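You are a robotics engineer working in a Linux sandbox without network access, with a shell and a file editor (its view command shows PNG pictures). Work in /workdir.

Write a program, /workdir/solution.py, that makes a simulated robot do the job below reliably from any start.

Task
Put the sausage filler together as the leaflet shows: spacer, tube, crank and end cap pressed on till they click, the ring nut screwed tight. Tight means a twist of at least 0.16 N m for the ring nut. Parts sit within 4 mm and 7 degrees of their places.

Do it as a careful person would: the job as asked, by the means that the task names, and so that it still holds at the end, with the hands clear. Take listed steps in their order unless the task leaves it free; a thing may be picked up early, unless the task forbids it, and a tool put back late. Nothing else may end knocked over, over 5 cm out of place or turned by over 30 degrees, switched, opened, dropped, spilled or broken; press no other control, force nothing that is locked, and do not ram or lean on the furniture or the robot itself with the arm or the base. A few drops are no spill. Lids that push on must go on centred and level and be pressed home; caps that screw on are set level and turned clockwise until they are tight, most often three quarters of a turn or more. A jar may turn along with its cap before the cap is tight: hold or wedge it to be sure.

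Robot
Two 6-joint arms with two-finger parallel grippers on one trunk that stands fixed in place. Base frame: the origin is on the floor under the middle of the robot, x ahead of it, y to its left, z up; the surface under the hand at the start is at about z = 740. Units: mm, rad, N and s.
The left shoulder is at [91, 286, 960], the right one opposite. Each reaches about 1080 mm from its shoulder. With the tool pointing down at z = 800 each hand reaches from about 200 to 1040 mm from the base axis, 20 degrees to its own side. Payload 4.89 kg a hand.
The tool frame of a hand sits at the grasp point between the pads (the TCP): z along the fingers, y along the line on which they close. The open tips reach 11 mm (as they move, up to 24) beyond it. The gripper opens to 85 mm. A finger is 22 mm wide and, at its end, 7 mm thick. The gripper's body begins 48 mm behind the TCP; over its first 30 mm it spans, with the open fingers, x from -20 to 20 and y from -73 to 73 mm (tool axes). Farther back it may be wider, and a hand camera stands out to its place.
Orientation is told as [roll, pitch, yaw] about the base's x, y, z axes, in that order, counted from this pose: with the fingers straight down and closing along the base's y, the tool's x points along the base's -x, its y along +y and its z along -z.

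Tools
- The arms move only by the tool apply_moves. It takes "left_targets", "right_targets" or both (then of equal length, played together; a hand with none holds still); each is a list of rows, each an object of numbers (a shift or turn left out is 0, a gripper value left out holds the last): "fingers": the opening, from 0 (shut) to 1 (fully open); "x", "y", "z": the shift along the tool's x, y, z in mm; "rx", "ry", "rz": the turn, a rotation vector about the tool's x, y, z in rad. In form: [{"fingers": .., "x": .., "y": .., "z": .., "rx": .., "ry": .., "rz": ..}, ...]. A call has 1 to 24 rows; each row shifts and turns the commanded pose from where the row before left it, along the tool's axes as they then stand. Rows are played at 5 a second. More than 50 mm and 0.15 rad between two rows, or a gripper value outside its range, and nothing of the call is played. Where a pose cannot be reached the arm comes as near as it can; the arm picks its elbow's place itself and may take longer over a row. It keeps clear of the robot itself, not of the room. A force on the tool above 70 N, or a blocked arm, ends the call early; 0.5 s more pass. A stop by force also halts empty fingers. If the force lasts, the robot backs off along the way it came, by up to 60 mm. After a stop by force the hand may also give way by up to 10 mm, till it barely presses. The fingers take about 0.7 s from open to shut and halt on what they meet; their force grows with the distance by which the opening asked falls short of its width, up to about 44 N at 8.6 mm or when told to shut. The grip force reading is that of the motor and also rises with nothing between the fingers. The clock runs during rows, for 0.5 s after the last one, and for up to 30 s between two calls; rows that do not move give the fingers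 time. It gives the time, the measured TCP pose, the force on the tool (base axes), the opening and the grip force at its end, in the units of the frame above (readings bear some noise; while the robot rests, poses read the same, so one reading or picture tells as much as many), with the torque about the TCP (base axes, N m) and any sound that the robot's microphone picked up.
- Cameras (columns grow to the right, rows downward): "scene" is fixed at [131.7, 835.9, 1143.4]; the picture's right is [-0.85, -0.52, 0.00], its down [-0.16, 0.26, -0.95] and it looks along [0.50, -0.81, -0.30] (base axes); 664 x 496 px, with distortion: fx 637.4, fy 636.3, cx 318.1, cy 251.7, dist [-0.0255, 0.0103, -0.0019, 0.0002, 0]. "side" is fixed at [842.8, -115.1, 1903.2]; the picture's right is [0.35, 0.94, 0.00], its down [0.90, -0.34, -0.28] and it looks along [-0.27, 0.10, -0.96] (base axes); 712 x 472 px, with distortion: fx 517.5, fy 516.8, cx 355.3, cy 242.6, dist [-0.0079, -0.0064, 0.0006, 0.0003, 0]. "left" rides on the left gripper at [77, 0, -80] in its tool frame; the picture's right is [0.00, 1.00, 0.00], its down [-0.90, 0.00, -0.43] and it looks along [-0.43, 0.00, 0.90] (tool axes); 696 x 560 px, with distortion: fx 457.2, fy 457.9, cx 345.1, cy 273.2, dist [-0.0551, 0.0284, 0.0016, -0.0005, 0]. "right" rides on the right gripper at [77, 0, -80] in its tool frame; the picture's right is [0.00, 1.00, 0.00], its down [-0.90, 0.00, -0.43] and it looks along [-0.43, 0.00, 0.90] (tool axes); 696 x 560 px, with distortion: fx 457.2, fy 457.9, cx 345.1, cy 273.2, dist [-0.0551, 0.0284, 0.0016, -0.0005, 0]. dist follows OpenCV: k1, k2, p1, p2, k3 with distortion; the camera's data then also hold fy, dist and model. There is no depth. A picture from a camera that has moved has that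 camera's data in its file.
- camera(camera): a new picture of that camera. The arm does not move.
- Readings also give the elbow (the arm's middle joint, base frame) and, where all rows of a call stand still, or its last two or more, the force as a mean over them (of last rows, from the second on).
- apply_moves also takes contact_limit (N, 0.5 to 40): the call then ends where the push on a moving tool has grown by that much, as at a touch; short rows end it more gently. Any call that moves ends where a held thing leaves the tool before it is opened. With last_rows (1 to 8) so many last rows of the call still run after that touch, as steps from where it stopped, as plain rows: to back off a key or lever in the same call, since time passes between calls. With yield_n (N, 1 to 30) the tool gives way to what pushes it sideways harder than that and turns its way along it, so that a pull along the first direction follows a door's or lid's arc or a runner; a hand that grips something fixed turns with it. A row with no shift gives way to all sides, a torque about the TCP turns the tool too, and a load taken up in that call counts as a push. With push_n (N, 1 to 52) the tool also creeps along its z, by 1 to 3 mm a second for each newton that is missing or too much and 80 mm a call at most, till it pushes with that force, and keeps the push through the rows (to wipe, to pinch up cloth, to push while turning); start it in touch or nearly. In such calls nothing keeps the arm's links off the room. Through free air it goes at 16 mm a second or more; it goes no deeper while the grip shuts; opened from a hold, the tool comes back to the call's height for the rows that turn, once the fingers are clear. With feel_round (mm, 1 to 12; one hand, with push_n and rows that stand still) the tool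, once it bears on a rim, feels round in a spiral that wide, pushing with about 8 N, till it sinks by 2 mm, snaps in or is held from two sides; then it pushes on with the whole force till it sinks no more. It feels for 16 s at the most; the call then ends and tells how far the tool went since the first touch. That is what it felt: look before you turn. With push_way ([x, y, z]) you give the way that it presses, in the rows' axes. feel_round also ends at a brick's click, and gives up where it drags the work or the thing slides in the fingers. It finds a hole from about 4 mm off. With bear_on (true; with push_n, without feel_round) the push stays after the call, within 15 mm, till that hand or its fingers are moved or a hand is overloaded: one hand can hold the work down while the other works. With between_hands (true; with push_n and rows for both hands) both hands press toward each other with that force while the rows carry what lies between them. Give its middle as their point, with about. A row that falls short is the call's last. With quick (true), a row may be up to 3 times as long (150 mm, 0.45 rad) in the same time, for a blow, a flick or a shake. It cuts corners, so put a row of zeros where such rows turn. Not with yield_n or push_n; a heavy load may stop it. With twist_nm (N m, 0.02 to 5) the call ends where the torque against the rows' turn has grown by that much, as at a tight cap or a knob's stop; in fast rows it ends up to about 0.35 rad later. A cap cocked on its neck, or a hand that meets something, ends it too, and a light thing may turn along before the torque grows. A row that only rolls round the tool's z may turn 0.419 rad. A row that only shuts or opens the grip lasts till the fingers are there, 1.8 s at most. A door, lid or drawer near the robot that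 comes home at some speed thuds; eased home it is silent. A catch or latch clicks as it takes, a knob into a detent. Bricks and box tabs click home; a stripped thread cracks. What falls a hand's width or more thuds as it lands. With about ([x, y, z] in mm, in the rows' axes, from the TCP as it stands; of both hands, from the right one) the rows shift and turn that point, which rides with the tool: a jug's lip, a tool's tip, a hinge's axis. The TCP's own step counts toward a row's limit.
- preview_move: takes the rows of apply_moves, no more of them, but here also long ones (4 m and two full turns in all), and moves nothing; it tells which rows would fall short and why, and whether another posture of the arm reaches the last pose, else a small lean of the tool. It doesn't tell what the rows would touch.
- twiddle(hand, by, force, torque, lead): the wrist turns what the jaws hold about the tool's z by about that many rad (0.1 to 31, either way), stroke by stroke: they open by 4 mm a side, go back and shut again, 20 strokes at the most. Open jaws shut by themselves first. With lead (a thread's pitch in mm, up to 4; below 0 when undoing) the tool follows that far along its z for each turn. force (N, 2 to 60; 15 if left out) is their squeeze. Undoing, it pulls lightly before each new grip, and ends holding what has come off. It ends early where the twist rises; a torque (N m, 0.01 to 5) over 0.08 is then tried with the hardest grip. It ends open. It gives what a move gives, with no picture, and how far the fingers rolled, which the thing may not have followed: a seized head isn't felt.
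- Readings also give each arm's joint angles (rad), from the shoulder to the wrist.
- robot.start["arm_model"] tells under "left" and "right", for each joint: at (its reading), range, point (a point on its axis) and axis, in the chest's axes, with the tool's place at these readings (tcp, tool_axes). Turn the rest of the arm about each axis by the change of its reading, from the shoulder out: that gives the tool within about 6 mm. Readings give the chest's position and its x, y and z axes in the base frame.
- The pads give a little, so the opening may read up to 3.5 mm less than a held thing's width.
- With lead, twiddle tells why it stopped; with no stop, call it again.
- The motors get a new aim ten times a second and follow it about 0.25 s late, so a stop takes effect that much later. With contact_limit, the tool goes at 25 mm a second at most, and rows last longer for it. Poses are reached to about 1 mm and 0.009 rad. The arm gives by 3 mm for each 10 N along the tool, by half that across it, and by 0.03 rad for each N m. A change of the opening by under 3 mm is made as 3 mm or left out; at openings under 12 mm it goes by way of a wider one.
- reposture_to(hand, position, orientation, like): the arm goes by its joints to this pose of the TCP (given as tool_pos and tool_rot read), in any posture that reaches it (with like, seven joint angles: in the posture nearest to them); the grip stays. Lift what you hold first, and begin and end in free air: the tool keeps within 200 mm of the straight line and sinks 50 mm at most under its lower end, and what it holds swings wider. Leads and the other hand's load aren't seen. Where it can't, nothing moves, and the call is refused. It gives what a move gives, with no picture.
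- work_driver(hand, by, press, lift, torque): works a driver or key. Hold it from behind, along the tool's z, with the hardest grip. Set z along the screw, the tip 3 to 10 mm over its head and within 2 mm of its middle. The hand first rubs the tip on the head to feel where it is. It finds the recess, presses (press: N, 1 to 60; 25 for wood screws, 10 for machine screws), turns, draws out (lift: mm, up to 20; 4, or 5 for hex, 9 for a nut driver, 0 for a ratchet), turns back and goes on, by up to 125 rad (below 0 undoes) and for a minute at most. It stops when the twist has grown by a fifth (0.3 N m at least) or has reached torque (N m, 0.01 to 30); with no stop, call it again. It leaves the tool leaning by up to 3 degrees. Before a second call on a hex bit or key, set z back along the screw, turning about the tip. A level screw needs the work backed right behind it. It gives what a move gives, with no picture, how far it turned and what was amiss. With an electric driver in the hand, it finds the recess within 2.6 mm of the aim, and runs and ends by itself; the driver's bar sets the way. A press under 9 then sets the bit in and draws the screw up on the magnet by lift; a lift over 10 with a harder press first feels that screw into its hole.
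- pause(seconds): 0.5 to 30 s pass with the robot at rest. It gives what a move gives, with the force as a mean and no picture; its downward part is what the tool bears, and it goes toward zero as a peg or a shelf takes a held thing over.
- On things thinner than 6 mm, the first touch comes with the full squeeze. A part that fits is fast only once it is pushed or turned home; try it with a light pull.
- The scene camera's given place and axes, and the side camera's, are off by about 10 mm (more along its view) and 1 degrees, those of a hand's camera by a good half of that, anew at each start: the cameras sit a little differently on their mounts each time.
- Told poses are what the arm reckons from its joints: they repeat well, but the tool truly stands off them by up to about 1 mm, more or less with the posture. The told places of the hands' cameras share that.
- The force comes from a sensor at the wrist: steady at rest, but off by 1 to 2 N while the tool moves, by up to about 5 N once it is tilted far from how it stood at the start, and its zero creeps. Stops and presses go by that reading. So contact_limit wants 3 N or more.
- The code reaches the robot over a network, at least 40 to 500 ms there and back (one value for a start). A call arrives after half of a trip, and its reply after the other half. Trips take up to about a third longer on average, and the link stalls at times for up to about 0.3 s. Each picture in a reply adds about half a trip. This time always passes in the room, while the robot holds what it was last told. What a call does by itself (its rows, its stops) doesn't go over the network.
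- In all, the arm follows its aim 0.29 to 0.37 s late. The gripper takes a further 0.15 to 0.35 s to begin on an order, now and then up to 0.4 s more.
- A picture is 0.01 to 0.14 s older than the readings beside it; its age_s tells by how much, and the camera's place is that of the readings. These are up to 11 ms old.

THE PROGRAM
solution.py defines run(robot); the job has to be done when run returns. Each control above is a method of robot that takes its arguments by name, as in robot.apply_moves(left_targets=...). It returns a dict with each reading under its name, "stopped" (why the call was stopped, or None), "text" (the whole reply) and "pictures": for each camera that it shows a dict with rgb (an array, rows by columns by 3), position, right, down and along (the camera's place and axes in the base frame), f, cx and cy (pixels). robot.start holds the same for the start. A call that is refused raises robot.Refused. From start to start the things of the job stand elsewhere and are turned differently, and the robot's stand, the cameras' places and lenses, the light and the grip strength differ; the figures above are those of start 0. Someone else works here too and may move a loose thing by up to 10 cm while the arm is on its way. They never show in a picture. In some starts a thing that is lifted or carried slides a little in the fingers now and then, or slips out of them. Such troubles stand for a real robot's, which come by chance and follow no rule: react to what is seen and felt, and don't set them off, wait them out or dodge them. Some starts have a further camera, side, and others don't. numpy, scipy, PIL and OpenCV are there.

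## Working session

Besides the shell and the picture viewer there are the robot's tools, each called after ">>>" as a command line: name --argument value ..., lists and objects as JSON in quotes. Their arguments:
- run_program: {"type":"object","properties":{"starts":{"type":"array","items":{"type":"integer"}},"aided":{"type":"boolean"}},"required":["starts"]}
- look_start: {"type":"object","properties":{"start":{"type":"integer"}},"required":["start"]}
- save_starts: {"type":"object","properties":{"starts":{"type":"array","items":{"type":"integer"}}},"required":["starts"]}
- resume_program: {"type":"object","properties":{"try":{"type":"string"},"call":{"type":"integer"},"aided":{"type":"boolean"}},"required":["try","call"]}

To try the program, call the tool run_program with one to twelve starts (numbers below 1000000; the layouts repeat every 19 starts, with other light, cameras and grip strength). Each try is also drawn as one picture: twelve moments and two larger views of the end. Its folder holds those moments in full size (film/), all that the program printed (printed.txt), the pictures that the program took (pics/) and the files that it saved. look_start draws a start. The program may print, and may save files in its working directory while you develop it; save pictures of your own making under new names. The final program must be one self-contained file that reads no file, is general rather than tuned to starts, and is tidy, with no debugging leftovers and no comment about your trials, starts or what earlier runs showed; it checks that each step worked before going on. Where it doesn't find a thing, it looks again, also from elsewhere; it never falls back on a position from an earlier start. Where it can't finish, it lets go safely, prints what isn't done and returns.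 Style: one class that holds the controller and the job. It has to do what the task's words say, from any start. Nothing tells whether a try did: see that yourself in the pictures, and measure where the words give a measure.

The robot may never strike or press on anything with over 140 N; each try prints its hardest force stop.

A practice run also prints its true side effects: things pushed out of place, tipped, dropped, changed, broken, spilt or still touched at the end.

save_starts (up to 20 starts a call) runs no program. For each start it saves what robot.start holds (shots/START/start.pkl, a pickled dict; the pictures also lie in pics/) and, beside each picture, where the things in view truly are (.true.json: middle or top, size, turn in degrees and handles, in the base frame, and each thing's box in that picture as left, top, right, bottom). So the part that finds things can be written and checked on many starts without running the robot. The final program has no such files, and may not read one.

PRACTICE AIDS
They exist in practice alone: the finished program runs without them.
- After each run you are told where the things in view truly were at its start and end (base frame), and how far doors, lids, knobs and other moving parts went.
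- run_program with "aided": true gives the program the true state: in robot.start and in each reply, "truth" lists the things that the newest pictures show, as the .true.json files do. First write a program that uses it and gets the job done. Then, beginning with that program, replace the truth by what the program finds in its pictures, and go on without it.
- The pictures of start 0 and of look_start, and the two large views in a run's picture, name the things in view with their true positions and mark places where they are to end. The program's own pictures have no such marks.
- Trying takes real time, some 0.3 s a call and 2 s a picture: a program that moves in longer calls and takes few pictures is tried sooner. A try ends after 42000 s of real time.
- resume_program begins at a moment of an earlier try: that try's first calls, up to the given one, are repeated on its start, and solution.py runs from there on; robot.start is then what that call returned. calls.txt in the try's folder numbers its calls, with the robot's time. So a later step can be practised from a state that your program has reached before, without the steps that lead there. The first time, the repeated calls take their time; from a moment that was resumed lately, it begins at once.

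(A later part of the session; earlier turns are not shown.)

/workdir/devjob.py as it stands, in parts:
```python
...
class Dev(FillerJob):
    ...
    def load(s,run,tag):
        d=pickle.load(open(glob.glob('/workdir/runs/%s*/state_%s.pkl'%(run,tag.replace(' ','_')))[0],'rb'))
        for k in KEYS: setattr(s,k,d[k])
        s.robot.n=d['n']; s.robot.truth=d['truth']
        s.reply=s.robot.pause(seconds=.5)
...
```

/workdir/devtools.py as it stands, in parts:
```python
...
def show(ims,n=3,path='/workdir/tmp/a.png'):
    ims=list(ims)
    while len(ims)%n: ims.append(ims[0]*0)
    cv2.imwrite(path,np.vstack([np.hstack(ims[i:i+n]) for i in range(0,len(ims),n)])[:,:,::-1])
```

```bash
cd /workdir && sed -n 1,420p src/d_job.py
```

```text
# ---------------------------------------------------------------- the job

OTHER = {"left": "right", "right": "left"}
STILL = [np.zeros(6)] * 3


class Trouble(Exception):
    """Something went wrong that may be mended by looking and trying again."""


class FillerJob:
    def __init__(self, robot):
        self.robot = robot
        self.reply = robot.start
        self.mounts = dict.fromkeys(SIDES, SAME)    # where each hand camera is, seen from where it is told to be
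        self.zero = dict.fromkeys(SIDES, np.zeros(3))
        self.fixtures = {"table": (shape([block((0, 1600), (-1000, 1000), (-60, 0))]), shift(z=TABLE))}
        self.places = {}                            # the pose of each part that is not in a hand
        self.loads = {}                             # what each hand carries
        self.fitted = []
        self.clicked = False
        self.lenses = {hand: make_view(robot.start["pictures"][hand], SAME, []) for hand in SIDES}
        self.aims = {hand: self.lenses[hand].told @ inv(CAMERA) for hand in SIDES}
        self.bias = {hand: self.aims[hand][:3, 3] - robot.start[hand + "_tool_pos"] for hand in SIDES}

    # ------------------------------------------------------------ moving

    def tool(self, hand):
        axes = Rotation.from_euler("xyz", self.reply[hand + "_tool_rot"]).as_matrix()
        return pose(self.reply[hand + "_tool_pos"] + self.bias[hand], axes) @ DOWN

    def width(self, hand):
        return self.reply[hand + "_gripper_width"]

    def force(self, hand):
        """The force on a hand since it was last zeroed."""
        return np.array(self.reply.get(hand + "_mean force") or self.reply[hand + "_wrist_force"]) - self.zero[hand]

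    def zero_force(self, hand):
        self.zero[hand] = self.zero[hand] + self.force(hand)

    def play(self, steps, opening=None, **options):
        """Plays a list of steps for each hand, and keeps track of where the hands are told to be."""
        rows = {hand + "_targets": [dict(zip(("x", "y", "z", "rx", "ry", "rz"), map(float, step)))
                                    for step in steps[hand]] for hand in steps}
        for hand in steps if opening is not None else ():
            rows[hand + "_targets"][0]["fingers"] = min(opening / 85, 1.0)
        self.reply = self.robot.apply_moves(**rows, **options)
        self.clicked |= any(sound in str(self.reply.get("heard")) for sound in ("snap", "click"))
        for hand in steps:
            for step in steps[hand]:
                self.aims[hand] = self.aims[hand] @ twist(step)
            miss = untwist(inv(self.aims[hand]) @ self.tool(hand))
            lost = self.reply["stopped"] or "push_n" in options or length(miss[:3]) > 2 or length(miss[3:]) > 0.02
            self.aims[hand] = self.aims[hand] @ twist(miss * (1.0 if lost else 0.3))
        return self.reply["stopped"]

    def fingers(self, hand, opening):
        self.play({hand: STILL[:1]}, opening)

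    def move(self, hand, waypoints, opening=None, stride=45.0, swing=0.14, then=(), **options):
        """Goes through the waypoints in straight lines. Tells whether a limit among the options ended the move."""
        poses = [self.aims[hand], *along_path(self.aims[hand], waypoints, stride, swing)]
        steps = [untwist(inv(a) @ b) for a, b in zip(poses, poses[1:])] + list(then)
        for first in range(0, len(steps), 24):
            stopped = self.play({hand: steps[first:first + 24]}, None if first else opening, **options)
            if stopped and "left the tool" in stopped and hand not in self.loads:
                return self.move(hand, waypoints[-1:], None, stride, swing, then, **options)
            if stopped and not options:
                raise Trouble(f"the {hand} arm was stopped ({stopped})")
            if stopped:
                return True
        return False

    def settle(self, hand, goal):
        """Goes gently to a pose, and takes the force there as zero."""
        self.move(hand, [goal], stride=15, then=STILL)
        self.zero_force(hand)

    def bear(self, pushes):
        """Shifts the hands' aims by as much as their arms give, so that each pushes with the force asked of it."""
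        steps = {}
        for hand, push in pushes.items():
            lacking = (push + self.force(hand)) @ self.tool(hand)[:3, :3]
            steps[hand] = [np.r_[GIVE * lacking / 3, 0, 0, 0]] * 3 + STILL
        self.play(steps)
        self.aims.update({hand: self.tool(hand) for hand in pushes})

    def relax(self, *hands):
        for _ in range(4):
            if max(length(self.force(hand)) for hand in hands) < 3:
                break
            self.bear(dict.fromkeys(hands, np.zeros(3)))

    # ------------------------------------------------------------ keeping clear

    def things(self, skip=()):
        return [*(item for name, item in self.fixtures.items() if name not in skip),
                *((PARTS[name], T) for name, T in self.places.items() if name not in skip)]

    def balls(self, hand, poses, opening, load=None):
        """Balls that fill the hand, its load and its wrist at each pose, and the arm's margins there."""
        own = hand_balls(opening)
        if load:
            cloud = moved(load.pose, PARTS[load.name].cloud[::3])
            own = np.vstack([own, np.c_[cloud, np.ones(len(cloud))]])
        margins, wrist = posture(hand, poses)
        return np.concatenate([[np.c_[moved(T, own[:, :3]), own[:, 3]] for T in poses], wrist], 1), margins

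    def strain(self, hand, poses, opening, skip=(), load=None, room=1.5, slack=0.0):
        """For each tool pose, how cramped it is for the arm and the hand; infinite where it can't be taken."""
        balls, margins = self.balls(hand, poses, opening, load)
        flat = balls.reshape(-1, 4)
        gaps = np.full(len(flat), 70.0)
        other = OTHER[hand]
        for ball in self.balls(other, [self.tool(other)], self.width(other))[0][0]:
            if ball[3] > 5:
                gaps = np.minimum(gaps, length(flat[:, :3] - ball[:3]) - ball[3] - flat[:, 3] - 3)
        for thing, T in self.things(skip):
            local = moved(inv(T), flat[:, :3])
            near = length(local - thing.middle) - flat[:, 3] < thing.radius + 70
            for solid in thing.bulk:
                gaps[near] = np.minimum(gaps[near], distance_to(solid, local[near]) - flat[near, 3])
        gaps = gaps.reshape(len(poses), -1)
        cost = np.exp(-margins).sum(1) + 0.3 * np.exp(-gaps / (room + 0.2 * balls[..., 3])).sum(1)
        return np.where((margins.min(1) > -0.2 * slack) & (gaps.min(1) > -slack), cost, np.inf)

    def route(self, hand, goal, opening):
        """The waypoints of the least cramped way to a pose, or None."""
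        start, routes = self.tool(hand), []
        for top in np.arange(min(start[2, 3], goal[2, 3]), 1130, 40):
            up, over = (shift(z=max(top - T[2, 3], 0)) @ T for T in (start, goal))
            middle = (up[:3, 3] + over[:3, 3]) / 2
            for via in ([], [shift(*middle) @ DOWN], [shift(min(middle[0], 580), *middle[1:]) @ DOWN]):
                waypoints = [up, *via, over, goal]
                poses = along_path(start, waypoints, 25, 0.2)
                cost = self.strain(hand, poses, opening, load=self.loads.get(hand), room=5, slack=1.5)
                routes.append((np.sum(cost + 0.3), waypoints))
        cost, waypoints = min(routes, key=lambda route: route[0])
        return waypoints if cost < np.inf else None

    def travel(self, hand, goal, opening=None):
        waypoints = self.route(hand, goal, max(self.width(hand), opening or 0))
        if waypoints is None:
            raise Trouble(f"the {hand} hand has no free way")
        self.move(hand, waypoints, opening)

    def park(self, hand):
        self.travel(hand, shift(500, 400 * SIDES[hand], 1020) @ DOWN)

    # ------------------------------------------------------------ looking

    def look(self, hand):
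        picture = self.robot.camera(camera=hand)["pictures"][hand]
        screens = [(hand_shape(self.width(side)), self.tool(side)) for side in SIDES]
        return make_view(picture, self.mounts[hand], screens)

    def look_from(self, hand, point, bearing, dip, distance):
        """Looks at a point along a bearing and so many degrees downward; None if the hand can't get there."""
        eye = shift(*point) @ turn(EZ, bearing) @ turn(EY, dip) @ frame(EX, EZ) @ shift(z=-distance)
        goal = eye @ inv(CAMERA)
        waypoints = self.strain(hand, [goal], 85)[0] < 5 and self.route(hand, goal, 85)
        if not waypoints:
            return None
        self.move(hand, waypoints, 85)
        return self.look(hand)

    def peek(self, hand, like, thing, T, point, aside=False):
        """Takes a close picture of a point of a thing, with the tool turned like the given pose or well aside of it."""
        swings = [(axis, degrees) for axis in (EX, EY, EX + EY, EX - EY) for degrees in (-50, -35, 35, 50)]
        load, opening = self.loads.get(hand), self.width(hand) if hand in self.loads else 85
        around = moved(T, thing.cloud)
        around = around[np.argsort(length(around - point))[:150:3]]
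        screens = [item for item in self.things(["table"]) if item[1] is not T]
        goals, costs = [], []
        for (axis, degrees), distance in itertools.product(swings if aside else [(EX, 0)], (180, 220, 270)):
            eye = pose(point, (like @ CAMERA)[:3, :3]) @ turn(axis, degrees) @ shift(z=-distance)
            goals.append(eye @ inv(CAMERA))
            blockers = [(PARTS[load.name], goals[-1] @ load.pose)] if load else []
            seen = in_sight(changed(self.lenses[hand], eye=eye), around, screens + blockers).mean()
            costs.append(3 * (1 - seen) + distance / 200 - abs(degrees) / 40 + 2 * max(eye[2, 2] + 0.5, 0))
        costs = costs + self.strain(hand, goals, opening, load=load, room=6)
        for i in np.argsort(costs)[:3]:
            waypoints = costs[i] < np.inf and self.route(hand, goals[i], opening)
            if waypoints:
                self.move(hand, waypoints, None if load else 85)
                return [self.look(hand)]
        return []

    def refit(self, name, views, spread):
        """Fits a resting part to the views. Tells what share of its edges was seen."""
        part, guess = PARTS[name], self.places[name]
        found = fit(part, guess, views, shift(*moved(guess, part.middle)), spread, self.things([name, "table"]))
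        if found.share > 0.3:
            self.places[name] = found.pose
        return found.share

    def calibrate(self, hand):
        """Finds how the hand's camera sits on its mount, from the stand as it is seen from several sides."""
        stand, seen = PARTS["stand"], []
        for bearing, dip, distance in ((0, 60, 270), (60, 50, 260), (100, 70, 240), (0, 85, 230), (-60, 50, 260),
                                       (-100, 70, 240), (25, 42, 300), (-25, 72, 330)):
            guess = self.places["stand"]
            view = len(seen) < 6 and self.look_from(hand, moved(guess, (0, 0, 50)), bearing, dip, distance)
            if not view:
                continue
            found = fit(stand, guess, [view], guess @ shift(z=50), (8, 8, 8, 1.5, 1.5, 2.5))
            if found.share > 0.35:
                points = edges(stand, found.pose, view)[0]
                seen.append((view, points, project(view, moved(found.swollen, points))))
        if len(seen) < 3:
            raise Trouble(f"the {hand} camera can't make out the stand")
        level = shift(*guess[:2, 3], TABLE) @ turn(EZ, heading(guess[:, 0]))

        def misses(x):
            rows = [(to_pixels(view, moved(inv(view.told @ twist(x[:6])) @ level @ twist(x[6:]), points))
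                     - pixels).ravel() * 2 / np.sqrt(len(points)) for view, points, pixels in seen]
            return np.concatenate([*rows, x / (6, 6, 6, 0.015, 0.015, 0.015, 30, 30, 0.7, 0.002, 0.002, 0.2)])

        x = least_squares(misses, np.zeros(12), x_scale="jac").x
        self.mounts[hand], self.places["stand"] = twist(x[:6]), level @ twist(x[6:])

    def survey(self, hand):
        views = []
        for x, y in ((520, 420), (770, 420), (650, 300), (770, 170), (520, 170)):
            self.travel(hand, shift(x, y * SIDES[hand], 1090) @ DOWN, 85)
            views.append(self.look(hand))
        return views

    def sight_filler(self, views, base):
        """Fits the stand, or the barrel with what is fast on it, and moves all fitted parts along with it."""
        names = [name for name in self.fitted if name == base or base == "barrel" and PARTS[name].clicks]
        before = self.places[base]
        thing = joined([(PARTS[name], inv(before) @ self.places[name]) for name in names])
        screens = self.things([*names, "table"])
        found = fit(thing, before, views, before, (3, 3, 1, 0.5, 0.5, 2), screens)
        if found.share < 0.3:
            raise Trouble(f"the {base} is not where it was")
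        for name in self.fitted:
            self.places[name] = found.pose @ inv(before) @ self.places[name]

    def sight_load(self, hand, views):
        """Finds how the part sits in the fingers. From then on it hides from the views what is behind it."""
        load, tool = self.loads[hand], views[-1].told @ inv(CAMERA)
        part = PARTS[load.name]
        pivot = pose(moved(tool @ load.pose, load.grip.point), tool[:3, :3])
        rolls = range(-15, 16, 5) if load.name == "crank" else (0,)
        found = max((fit(part, tool @ load.pose @ turn(EZ, roll), views[-1:], pivot, (1, 0.7, 1, 1.5, 3, 1.5))
                     for roll in rolls), key=lambda result: result.share)
        if found.share < 0.3:
            raise Trouble(f"the {load.name} has shifted in the fingers")
        load.pose = inv(tool) @ found.pose
        for view in views:
            view.screens.append((part, view.told @ inv(CAMERA) @ load.pose))

    # ------------------------------------------------------------ taking and leaving

    def grip_strains(self, hand, T, grips, skip=()):
        costs = np.zeros(len(grips))
        for opening in {g.opening for g in grips}:
            some = [i for i, g in enumerate(grips) if g.opening == opening]
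            for back in (0, 20, 70):
                costs[some] += self.strain(hand, [T @ grips[i].tool @ shift(z=-back) for i in some], opening, skip)
        return costs

    def take(self, hand, name, chosen):
        """Looks at a part from two sides on the way to it, grips it and lifts it."""
        part, T = PARTS[name], self.places[name]
        views = self.peek(hand, T @ chosen.tool, part, T, moved(T, part.middle), aside=True)
        if views and self.refit(name, views, (4, 4, 1.5, 3, 3, 4)) < 0.3:
            raise Trouble(f"the {name} is not where it was")
        self.travel(hand, self.places[name] @ chosen.tool @ shift(z=-50))
        if self.refit(name, [*views, self.look(hand)], (2.5, 2.5, 2, 4, 4, 4)) < 0.3:
            raise Trouble(f"the {name} is not where it was")
        goal = self.places[name] @ chosen.tool
        self.move(hand, [goal @ shift(z=-40)], chosen.opening, then=STILL)
        if self.move(hand, [goal], stride=4.5, contact_limit=7):
            raise Trouble(f"the fingers met something on their way to the {name}")
        self.fingers(hand, 0)
        if abs(self.width(hand) - chosen.width) > 4.5:
            raise Trouble(f"the fingers did not close on the {name}")
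        self.loads[hand] = Data(name=name, grip=chosen, pose=inv(chosen.tool))
        del self.places[name]
        self.move(hand, [shift(z=12 if name == "stand" else 45) @ goal], stride=12)

    def release(self, hand):
        load = self.loads.pop(hand)
        self.places[load.name] = self.tool(hand) @ load.pose
        self.fingers(hand, load.grip.opening)
        self.move(hand, [self.tool(hand) @ shift(z=-45)], stride=20)

    def lower(self, hand, T):
        """Sets the load down at a pose on the table or a tray."""
        goal = T @ inv(self.loads[hand].pose)
        self.settle(hand, shift(z=6) @ goal)
        self.move(hand, [shift(z=-4) @ goal], stride=1.5, contact_limit=4)
        self.release(hand)

    def touch(self, hand, name, T, depth):
        """Pushes on the face of a part at pose T with the fingertips, till it stands firm. Tells how far it went."""
        pads = PARTS[name].shoves
        way = T[:3, :3] @ pads[0].way

        def tool_at(pad, far):
            return shift(*(far * way)) @ T @ pad.tool

        costs = sum(self.strain(hand, [tool_at(pad, far) for pad in pads], pads[0].width, [name], slack=2)
                    for far in (-12, depth))
        pad = pads[np.argmin(costs)]
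        self.travel(hand, tool_at(pad, -15) @ shift(z=-40))
        self.fingers(hand, pad.width)
        self.move(hand, [tool_at(pad, -15)])
        self.settle(hand, tool_at(pad, -6))
        self.move(hand, [tool_at(pad, depth + 4)], stride=2, contact_limit=6)
        return (self.tool(hand) - tool_at(pad, 0))[:3, 3] @ way

    def back_off(self, hand, way, far=25):
        self.move(hand, [shift(*(-far * way)) @ self.tool(hand)], stride=15)

    # ------------------------------------------------------------ the steps

    def seat(self, name):
        if name in ("barrel", "lock pin"):
            return self.places["stand"] @ ON_STAND @ PARTS[name].seat
        return self.places["barrel"] @ PARTS[name].seat

    def set_stand(self):
        """Turns the stand to face the robot, and brings it where both arms can work at it."""
        trays = np.array([self.fixtures[name][1][:3, 3] for name in ("green tray", "orange tray")])
        y = np.clip(0, trays[1, 1] + 250, trays[0, 1] - 250)
        goal = shift(trays[:, 0].mean() - 85, y, TABLE) @ turn(EZ, -90)
        now, grips = self.places["stand"], PARTS["stand"].grips
        costs = {hand: self.grip_strains(hand, now, grips) + self.grip_strains(hand, goal, grips, ["stand"])
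                 for hand in SIDES}
        hand = min(SIDES, key=lambda side: costs[side].min())
        self.park(OTHER[hand])
        self.take(hand, "stand", grips[np.argmin(costs[hand])])
        self.travel(hand, shift(z=12) @ goal @ inv(self.loads[hand].pose))
        self.lower(hand, goal)
        self.fitted.append("stand")

    def fetch(self, name):
        part = PARTS[name]
        costs = self.grip_strains(part.hand, self.places[name], part.grips)
        if part.period:
            costs += self.grip_strains(part.hand, self.seat(name), part.grips, [name])
        if costs.min() == np.inf:
            raise Trouble(f"there is no way to take the {name}")
        self.take(part.hand, name, part.grips[np.argmin(costs)])

    def gap(self, name):
        """How far the held part is from its seat."""
        hand = PARTS[name].hand
        return (inv(self.seat(name)) @ self.tool(hand) @ self.loads[hand].pose)[2, 3]

    def offer(self, name):
        """Brings the held part in line with its seat, a little short of it. Gives the tool's pose for each gap."""
        part = PARTS[name]
        hand, load = part.hand, self.loads[part.hand]

        def tool_at(gap, roll):
            return self.seat(name) @ turn(EZ, roll) @ shift(z=gap) @ inv(load.pose)

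        rolls = (0,) if part.period else range(0, 360, 10)
        costs = sum(self.strain(hand, [tool_at(gap, roll) for roll in rolls], load.grip.width, slack=2)
                    for gap in (part.stop + 3, part.entry + 30))
        roll = rolls[np.argmin(costs)]
        base = "stand" if name in ("barrel", "lock pin") else "barrel"
        mouth = moved(self.seat(name), (0, 0, min(part.entry, 25) if name != "auger" else part.entry))
        views = [view for aside in (True, False)
                 for view in self.peek(hand, tool_at(0, roll), PARTS[base], self.places[base], mouth, aside)]
        self.sight_load(hand, views)
        self.sight_filler(views, base)
        self.travel(hand, tool_at(part.entry + 20, roll))
        self.settle(hand, tool_at(part.entry + 5, roll))

    def slide(self, name):
        """Slides the held part on, as far as the fingers can bring it with a light push."""
        part, way = PARTS[name], -self.seat(name)[:3, 2]
        hand, goal = part.hand, part.stop or -4
        self.move(hand, [shift(*((self.gap(name) - goal) * way)) @ self.aims[hand]], stride=2, contact_limit=6)
        print("  slid to", self.gap(name))

    def shove(self, name):
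        """Pushes a part that is some way in as far as it goes easily. Tells the gap that is left."""
        seat = self.seat(name)
        gap = (inv(seat) @ self.places[name])[2, 3]
        gap -= self.touch(PARTS[name].hand, name, seat @ shift(z=gap), gap)
        self.places[name] = seat @ shift(z=gap)
        return gap

    def squeeze(self, name):
        """Presses a part on harder and harder till it clicks, while the other hand backs the filler."""
        hand, way = PARTS[name].hand, -self.seat(name)[:3, 2]
        backing = "barrel" if hand == "left" else "ring nut"
        self.touch(OTHER[hand], backing, self.places[backing], 0)
        for push in (14, 22, 30, 37, 44, 50, 55, 58, 58):
            if self.clicked:
                break
            self.bear({hand: push * way, OTHER[hand]: -0.85 * push * way})
        self.relax(*SIDES)
        self.back_off(OTHER[hand], -way)

    def screw(self):
        """Turns the nut clockwise, stroke by stroke, till it stands a twist of half a newton metre."""
        hand, seat = "left", self.seat("ring nut")
        load, gap = self.loads[hand], self.gap("ring nut")
        lean = inv(load.pose)[:3, 2]
        top = heading(seat[2, :2]) - heading(-lean)

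        def tool_at(roll, deeper=0.0):
            return seat @ turn(EZ, top + roll) @ shift(z=gap - deeper) @ inv(load.pose)

        def rolled():
            return (heading((inv(seat) @ self.tool(hand) @ load.pose)[:, 0]) - top + 180) % 360 - 180

        def resistance():
            lever = (self.tool(hand) - seat)[:3, 3] / 1000
            return (self.reply["left_torque"] + np.cross(lever, self.reply["left_mean force"])) @ seat[:3, 2]
```

```bash
cd /workdir && sed -n 420,445p src/d_job.py && cat devjob.py devtools.py && cat tmp/exp_crank_hold.py && cat solution.py
```

```text
        stiff, idle = False, 0.0
        for _ in range(16):
            first = rolled()
            for roll in first - np.arange(2, 28, 2) if stiff else ():
                self.move(hand, [tool_at(roll)], then=STILL)
                print("  twist", roll, resistance() - idle)
                if resistance() - idle > 0.5:
                    self.move(hand, [tool_at(roll + 6)], then=STILL)
                    return
            for last in (20, -20, -60):
                stiff = last < rolled() and self.move(hand, [tool_at(roll, 1 + PITCH * (first - roll) / 360)
                                                             for roll in np.arange(rolled() - 4, last - 2, -4)], twist_nm=0.5)
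                if stiff:
                    break
            gap = max(gap - PITCH * (first - rolled()) / 360, 0)
            print("  stroke", first, rolled(), stiff, gap, self.gap("ring nut"), self.force(hand))
            self.fingers(hand, load.grip.opening)
            self.move(hand, [tool_at(roll) for roll in np.linspace(rolled(), 60, 17)], then=STILL)
            idle = resistance()
            self.fingers(hand, 0)
        raise Trouble("the ring nut does not get tight")
"""Dev harness round job.py: logging, truth, debug overlays, state for resume."""
import sys, os, pickle, time, glob
sys.path.insert(0,'/workdir')
import job
from job import *
from lib0 import bright
np.set_printoptions(precision=2,suppress=True,linewidth=170)
NAMES={'filler stand':'stand','filler barrel':'barrel','feed auger':'auger','feed hopper':'hopper','meat pusher':'pusher','star spacer':'spacer','sausage tube':'tube','hand crank':'crank'}
class Wrap:
    def __init__(s,r):
        s.r=r; s.start=r.start; s.Refused=r.Refused; s.n=0; s.truth={}; s.note(r.start); s.loud=False; s.npic=0
    def note(s,r):
        for t in r.get('truth') or []: s.truth[NAMES.get(t['name'],t['name'])]=t
    def __getattr__(s,k):
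        def f(**a):
            r=getattr(s.r,k)(**a); s.n+=1; s.note(r)
            if k=='camera': s.npic+=1
            extra={q:v for q,v in r.items() if not q.startswith(('left','right','chest')) and q not in('t','text','pictures','truth','stopped','taken') and not q.startswith('stopped')}
            odd=[l for l in r['text'].split('\n') if not l.startswith(('left','right','chest','t:','stopped in row'))]
            if odd and k!='camera': extra['TEXT']=odd
            if k!='camera' and (s.loud or r['stopped'] or extra):
                for h in SIDES:
                    if h+'_targets' in a or a.get('hand')==h:
                        print('  #%d t%.1f'%(s.n,r['t']),h[0],len(a.get(h+'_targets',())),{q:v for q,v in a.items() if 'targets' not in q and q!='push_way'} or '',r[h+'_tool_pos'],'F',r.get(h+'_mean force',r[h+'_wrist_force']),'T',r[h+'_torque'],'w',r[h+'_gripper_width'],(r['stopped'] or '').split('; the commanded')[0].replace('the force on the tool changed by as much as was asked','CONTACT'),extra or '')
            return r
        return f
def overlay(v,items,size=420,pad=14):
    uv=[project(v,moved(T,edges(s,T,v,scr,1.5)[0])) for s,T,scr in items]; a=np.vstack(uv)
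    if not len(a): return cv2.resize(bright(v.image)[::-1,::-1],(size,size))
    c=(a.max(0)+a.min(0))/2; r=(a.max(0)-a.min(0)).max()/2+pad
    k=size/2/r; A=np.array([[-k,0,size/2+k*c[0]],[0,-k,size/2+k*c[1]]])
    im=cv2.warpAffine(bright(v.image),A,(size,size),flags=cv2.INTER_CUBIC)
    for p in uv[0]@A[:,:2].T+A[:,2]: cv2.circle(im,tuple(np.round(p*16).astype(int)),10,(0,255,255),-1,cv2.LINE_AA,4)
    return im
_fit=job.fit; NF=[0]
def name_of(thing): return next((n for n,p in PARTS.items() if p is thing),'filler')
def logged_fit(thing,guess,views,pivot,spread,screens=(),**k):
    t0=time.time(); f=_fit(thing,guess,views,pivot,spread,screens,**k); T,share=f.pose,f.share; n=name_of(thing)
    d=untwist(inv(pivot)@T@inv(guess)@pivot); NF[0]+=1
    print('  fit%03d'%NF[0],n,'share %.2f'%share,'d',d[:3],np.degrees(d[3:]),'mid',moved(T,thing.middle),'swell %.3f'%(np.linalg.norm(f.swollen[:3,0])-1),'%.1fs'%(time.time()-t0))
    if os.path.basename(os.getcwd())!='workdir':
        im=overlay(views[-1],[(thing,T,screens)])
        if len(views)>1: im[-150:,:150]=overlay(views[0],[(thing,T,screens)],150)
        cv2.putText(im,'%d %s %.2f'%(NF[0],n,share),(4,16),0,.55,(255,255,0),2)
        cv2.imwrite('fit%03d.jpg'%NF[0],im[:,:,::-1])
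    return f
job.fit=logged_fit
def true_pose(n,t):
    c=np.array(t['centre'],float); yaw=t['yaw']
    if n=='barrel': return shift(c[0],c[1],t['foot_top_z'][1]-69.5)@turn(EZ,yaw)
    if n=='auger': return shift(*c)@turn(EZ,yaw-90)@LYING@shift(z=-64)
    if n=='lock pin': return shift(*c)@turn(EZ,yaw+90)@LYING@shift(z=-33)
    T=shift(c[0],c[1],t['foot_top_z'][0])@turn(EZ,yaw)
    return T@shift(-36) if n=='crank' else T
KEYS=('mounts','zero','fixtures','places','loads','fitted','bias','aims')
class Dev(FillerJob):
    def __init__(s,robot):
        w=Wrap(robot)
        if not {'left','right'}<=set(w.start.get('pictures') or {}):
            w.start={**pickle.load(open('/workdir/shots/0/start.pkl','rb')),**{k:v for k,v in w.start.items() if k!='pictures'}}
        super().__init__(w)
    def save(s,tag):
        d={k:getattr(s,k) for k in KEYS}; d['n']=s.robot.n; d['truth']=s.robot.truth
        pickle.dump(d,open('state_%s.pkl'%tag.replace(' ','_'),'wb')); print('== saved',tag,'call',s.robot.n,'t',s.reply['t'])
    def load(s,run,tag):
        d=pickle.load(open(glob.glob('/workdir/runs/%s*/state_%s.pkl'%(run,tag.replace(' ','_')))[0],'rb'))
        for k in KEYS: setattr(s,k,d[k])
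        s.robot.n=d['n']; s.robot.truth=d['truth']
        s.reply=s.robot.pause(seconds=.5)
    def stub_trays(s):
        t=s.robot.truth
        for n in('green tray','orange tray'): s.fixtures[n]=(TRAY,shift(*t[n]['centre'][:2],TABLE)@turn(EZ,t[n]['yaw']))
        far=max(t[n]['centre'][0] for n in('green tray','orange tray'))+205
        s.fixtures['leaflet']=(shape([block((0,200),(-600,600),(0,330))]),shift(far,0,TABLE)@turn(EY,30))
    def stub_parts(s):
        for n in PARTS:
            if n!='stand': s.places[n]=true_pose(n,s.robot.truth[n])
        for n in RESTS_ON: s.fixtures[n+' rest']=(RESTS_ON[n],s.places[n])
    def tell(s,*names):
        for n in names: t=s.robot.truth[n]; print('  truth',n,t['centre'],'yaw',t['yaw'],'tilt',t['tilt'],t['foot_top_z'])
    def begin(j):
        j.fixtures['unknown']=(shape([block((300,1200),(-800,800),(0,135))]),shift(z=TABLE))
        for h in SIDES: j.park(h)
        j.look('left'); j.look('right'); j.robot.camera(camera='side')
        j.stub_trays(); j.places['stand']=true_pose('stand',j.robot.truth['stand'])@shift(4,-5)
        for h in ('right','left'):
            j.calibrate(h); x=untwist(j.mounts[h]); print(h,x[:3],np.degrees(x[3:]),j.places['stand'][:3,3],heading(j.places['stand'][:,0])); j.tell('stand')
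            j.park(h)
        del j.fixtures['unknown']; j.stub_parts()
def top(j,tag,hand='right',names=('auger','barrel','thrust collar','crank')):
    B=j.places['barrel']; p=moved(B,(62,0,0))
    for b,d,r in ((90,88,200),(60,85,200),(30,80,200),(90,80,210),(0,80,220)):
        v=j.look_from(hand,p,b,d,r)
        if v: break
    pickle.dump((v,B),open(tag+'.pkl','wb')); j.tell(*names)
from devjob import *
import json
def picture(run,n):
    f=glob.glob('/workdir/runs/%s*/pics/%03d_*.png'%(run,n))[0]
    p=json.load(open(f[:-4]+'.json')); p['rgb']=cv2.imread(f)[:,:,::-1]; p['hand']=f.split('_')[-1][:-4]; return p
def state(run,tag): return pickle.load(open(glob.glob('/workdir/runs/%s*/state_%s.pkl'%(run,tag))[0],'rb'))
def show(ims,n=3,path='/workdir/tmp/a.png'):
    ims=list(ims)
    while len(ims)%n: ims.append(ims[0]*0)
    cv2.imwrite(path,np.vstack([np.hstack(ims[i:i+n]) for i in range(0,len(ims),n)])[:,:,::-1])
import sys; sys.path.insert(0,'/workdir')
from devjob import *
def run(robot):
    j=Dev(robot); j.load('029','on')
    n='crank'; way=-j.seat(n)[:3,2]; B=j.places['barrel']
    j.park('right')
    def over(x,z): return B@frame(-EZ,EY,(x+11,0,z+24.1))
    print(j.strain('left',[over(71,-4),over(71,30)],20,slack=3))
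    j.travel('left',over(71.5,70)); j.fingers('left',20)
    j.robot.loud=True
    j.settle('left',over(71,-6)); j.fingers('left',0)
    j.move('left',[shift(*(-6*way))@j.aims['left']],stride=1,contact_limit=5)
    x=(inv(B)@j.tool('left'))[0,3]-11; print('x',x)
    j.fingers('left',16); j.move('left',[over(75.5,16)],stride=10); j.fingers('left',0)
    j.settle('left',over(75.5,14)); j.move('left',[over(75.5,-4)],stride=1.5,contact_limit=6)
    print('touch',(inv(B)@j.tool('left'))[:3,3]-(11,0,24.1))
    j.play({'left':STILL*3},push_n=40,bear_on=True)
    held=(inv(B)@j.tool('left'))[:3,3]-(11,0,24.1); print('held',held)
    j.look('left'); j.tell('barrel','auger','crank','stand'); j.save('held')
    def pusher(x,flip):
        g=grip(20,0,17,CORNER,turns=(0,),at=shift(z=held[2]-5)@at_rear(x))[0]
        return B@g.tool@turn(EZ,flip)
    for flip in (0,180): print(flip,j.strain('right',[pusher(71,flip),pusher(100,flip)],17,slack=4),posture('right',[pusher(71,flip)])[0])
    j.travel('right',pusher(150,180)); j.fingers('right',17)
    j.settle('right',pusher(100,180)); j.look('right'); j.settle('right',pusher(81,180)); j.look('right')
    j.move('right',[pusher(66,180)],stride=1.5,contact_limit=5); j.save('both')
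    for push in (12,20,27,33,38,43,48,53):
        if j.clicked: break
        j.bear({'right':push*way}); j.look('right'); print([j.robot.truth[k]['centre'][1] for k in ('stand','barrel','auger','thrust collar','crank')]); print('   x',(inv(pusher(0,180))@j.tool('right'))[:3,3]@(inv(pusher(0,180))@B)[:3,0],'left',(inv(B)@j.tool('left'))[:3,3]-(11,0,24.1),j.reply['left_wrist_force'])
    j.look('right'); j.tell('barrel','auger','thrust collar','crank','stand')
    j.robot.loud=False
    j.relax('right'); j.back_off('right',way,90); j.relax('left'); j.back_off('left',-EZ,60); j.park('left')
    top(j,'a'); j.save('pressed')
import sys; sys.path.insert(0,'/workdir')
from devjob import *
def run(robot):
    j=Dev(robot); j.load('033','pressed')
    n='end cap'; j.clicked=False; way=-j.seat(n)[:3,2]
    def ys(): j.look('right'); print([j.robot.truth[k]['centre'][1] for k in ('stand','barrel','auger','thrust collar','crank','end cap')])
    j.fetch(n); j.offer(n); j.save('offered '+n); j.slide(n); ys(); j.release('right'); ys(); j.save('slid')
    print('gap',j.shove(n)); j.touch('left','ring nut',j.places['ring nut'],0); j.robot.loud=True
    for push in (8,14,20,25,30,35,40,45,50):
        if j.clicked: break
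        j.bear({'right':push*way,'left':-.85*push*way}); ys()
    j.robot.loud=False; j.relax(*SIDES); j.back_off('right',way); j.back_off('left',-way); j.places[n]=j.seat(n); j.fitted.append(n)
    j.park('left'); top(j,'a'); j.save(n)
    for n in ('hopper','pusher'):
        j.fetch(n); j.offer(n); j.save('offered '+n); j.slide(n); j.release('right'); j.places[n]=j.seat(n); j.fitted.append(n); j.look('right'); j.tell(n,'barrel'); j.save(n)
    j.park('right')
```

View /workdir/runs/034_start8/film.png

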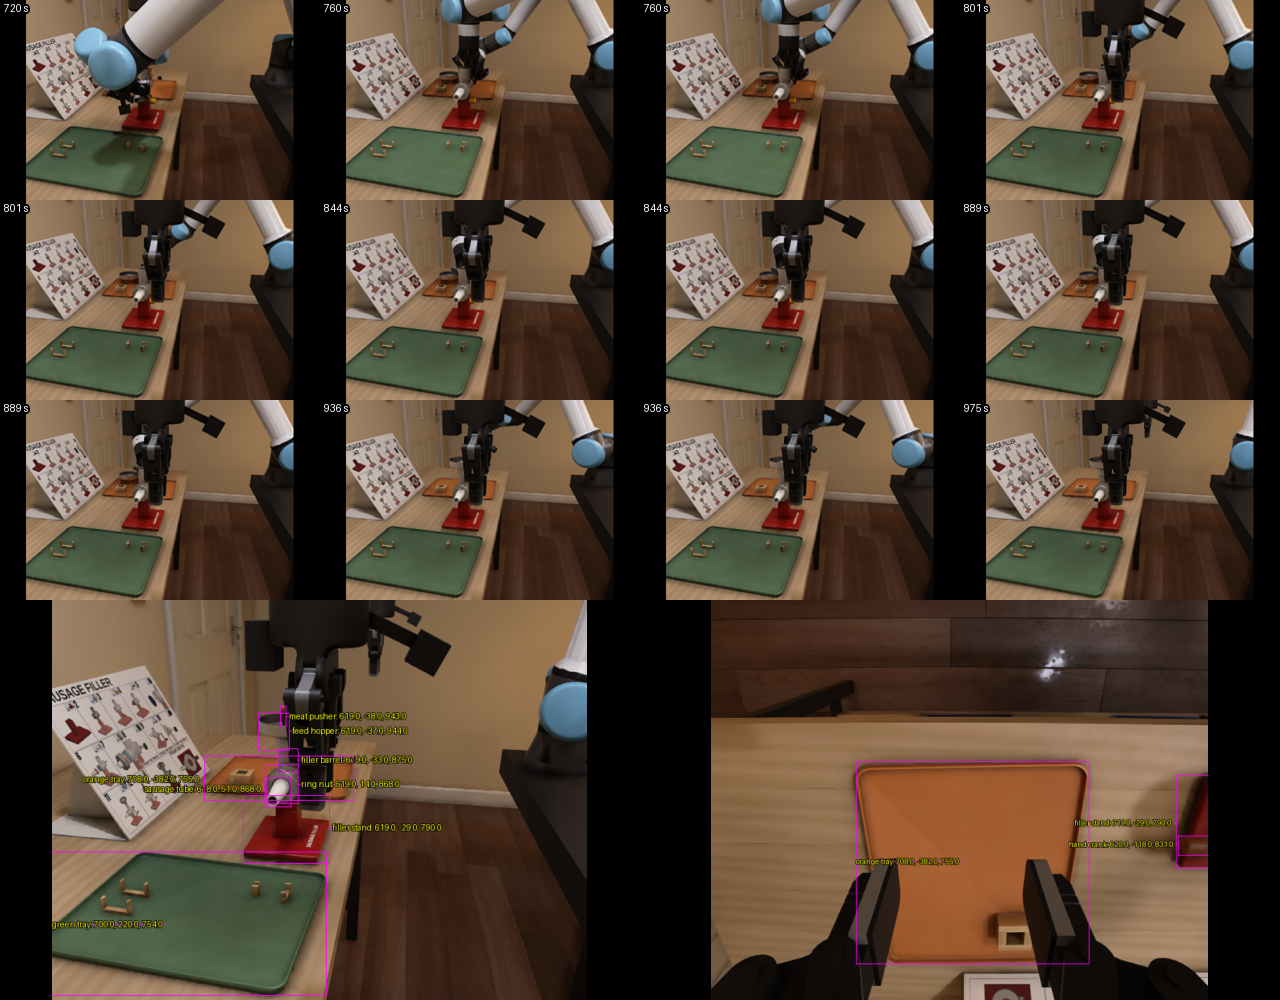

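```bash
cd /workdir && ls runs/006_start8/pics | head -60; cat > tmp/o.py <<'E'
from devtools import *
fs=sorted(glob.glob('/workdir/runs/006_start8/pics/*.png'))
ims=[cv2.resize(cv2.imread(f)[::-1,::-1,::-1],(464,373)) for f in fs if 'left' in f or 'right' in f][:12]
show(ims,4)
E
./py tmp/o.py; cat lib0.py | head -60; python - <<'E'
import json
print(json.dumps(json.load(open('/workdir/shots/3/pics/000_scene.true.json')))[:3000])
E
```

```text
000_left.json
000_left.png
000_right.json
000_right.png
000_scene.json
000_scene.png
000_side.json
000_side.png
003_left.json
003_left.png
006_left.json
006_left.png
009_left.json
009_left.png
011_left.json
011_left.png
014_left.json
014_left.png
017_right.json
017_right.png
020_right.json
020_right.png
023_right.json
023_right.png
025_right.json
025_right.png
028_right.json
028_right.png
030_right.json
030_right.png
033_right.json
033_right.png
035_right.json
035_right.png
038_right.json
038_right.png
040_right.json
040_right.png
043_right.json
043_right.png
047_left.json
047_left.png
049_left.json
049_left.png
052_left.json
052_left.png
055_left.json
055_left.png
057_left.json
057_left.png
060_left.json
060_left.png
065_right.json
065_right.png
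068_right.json
068_right.png
085_right.json
085_right.png
088_right.json
088_right.png
import numpy as np, cv2, pickle, json, glob
from scipy.spatial.transform import Rotation as Rot
def K(p): return np.array([[p['f'],0,p['cx']],[0,p.get('fy',p['f']),p['cy']],[0,0,1.]])
def Rc(p): return np.array([p['right'],p['down'],p['along']],float).T
def ray(p,uv):
    uv=np.asarray(uv,float).reshape(-1,1,2)
    n=cv2.undistortPoints(uv,K(p),np.array(p['dist'],float)).reshape(-1,2)
    return np.c_[n,np.ones(len(n))]@Rc(p).T
def onz(p,uv,z):
    d=ray(p,uv); o=np.array(p['position'])
    return o+d*((z-o[2])/d[:,2:3])
def proj(p,X):
    X=(np.asarray(X,float).reshape(-1,3)-p['position'])@Rc(p)
    return cv2.projectPoints(X,np.zeros(3),np.zeros(3),K(p),np.array(p['dist'],float))[0].reshape(-1,2)
def start(s): return pickle.load(open(f'/workdir/shots/{s}/start.pkl','rb'))
def snaps(run):
    return [pickle.load(open(f,'rb')) for f in sorted(glob.glob(f'/workdir/runs/{run}*/snap*.pkl'))]
def bright(im,g=.7):
    im=im.astype('f4'); return (np.clip(im/np.percentile(im,99),0,1)**g*255).astype('u1')
def sheet(ims,n,path):
    ims=list(ims)
    while len(ims)%n: ims.append(ims[0]*0)
    cv2.imwrite(path,np.vstack([np.hstack(ims[i:i+n]) for i in range(0,len(ims),n)])[:,:,::-1])
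{"time_s": 0.0, "things": [{"name": "filler stand", "centre": [745.0, 71.0, 790.0], "size": [160.0, 130.0, 100.0], "yaw": -36.0, "tilt": 0, "foot_top_z": [740.0, 840.0], "box": [241, 240, 331, 306]}, {"name": "filler barrel", "centre": [897.0, -199.0, 807.0], "size": [126.0, 46.0, 88.0], "yaw": -89.0, "tilt": 90, "foot_top_z": [744.0, 871.0], "box": [425, 244, 485, 308]}, {"name": "lock pin", "centre": [721.0, 305.0, 763.0], "size": [20.0, 20.0, 66.0], "yaw": -89.0, "tilt": 90, "foot_top_z": [753.0, 773.0], "box": [199, 250, 227, 261]}, {"name": "feed auger", "centre": [918.0, 358.0, 767.0], "size": [34.0, 34.0, 128.0], "yaw": 1.0, "tilt": 90, "foot_top_z": [749.0, 785.0], "box": [259, 220, 291, 239]}, {"name": "thrust collar", "centre": [790.0, -431.0, 745.0], "size": [26.0, 26.0, 11.0], "yaw": 32.0, "tilt": 0, "foot_top_z": [740.0, 751.0], "box": [532, 389, 555, 408]}, {"name": "feed hopper", "centre": [888.0, -347.0, 768.0], "size": [104.0, 101.0, 48.0], "yaw": -5.0, "tilt": 0, "foot_top_z": [744.0, 792.0], "box": [492, 308, 569, 360]}, {"name": "meat pusher", "centre": [717.0, -407.0, 785.0], "size": [42.0, 42.0, 91.0], "yaw": 98.0, "tilt": 0, "foot_top_z": [740.0, 831.0], "box": [478, 345, 516, 422]}, {"name": "star spacer", "centre": [792.0, 519.0, 751.0], "size": [45.0, 45.0, 16.0], "yaw": 136.0, "tilt": 11, "foot_top_z": [737.0, 765.0], "box": [189, 227, 207, 235]}, {"name": "sausage tube", "centre": [926.0, 468.0, 761.0], "size": [45.0, 45.0, 76.0], "yaw": -23.0, "tilt": 101, "foot_top_z": [731.0, 790.0], "box": [238, 214, 264, 231]}, {"name": "ring nut", "centre": [686.0, 410.0, 759.0], "size": [59.0, 59.0, 30.0], "yaw": 146.0, "tilt": 0, "foot_top_z": [744.0, 774.0], "box": [165, 237, 191, 258]}, {"name": "hand crank", "centre": [800.0, -207.0, 756.0], "size":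 [96.0, 24.0, 60.0], "yaw": -93.0, "tilt": 86, "foot_top_z": [739.0, 772.0], "box": [404, 309, 453, 349]}, {"name": "end cap", "centre": [741.0, -286.0, 753.0], "size": [22.0, 22.0, 18.0], "yaw": 144.0, "tilt": 0, "foot_top_z": [744.0, 762.0], "box": [423, 353, 439, 372]}, {"name": "orange tray", "centre": [807.0, -255.0, 755.0], "size": [270.0, 330.0, 30.0], "yaw": -90.0, "tilt": 0, "foot_top_z": [740.0, 770.0], "box": [309, 293, 579, 427]}, {"name": "green tray", "centre": [813.0, 366.0, 754.0], "size": [270.0, 330.0, 27.0], "yaw": -89.0, "tilt": 0, "foot_top_z": [740.0, 767.0], "box": [149, 225, 324, 279]}]}
```

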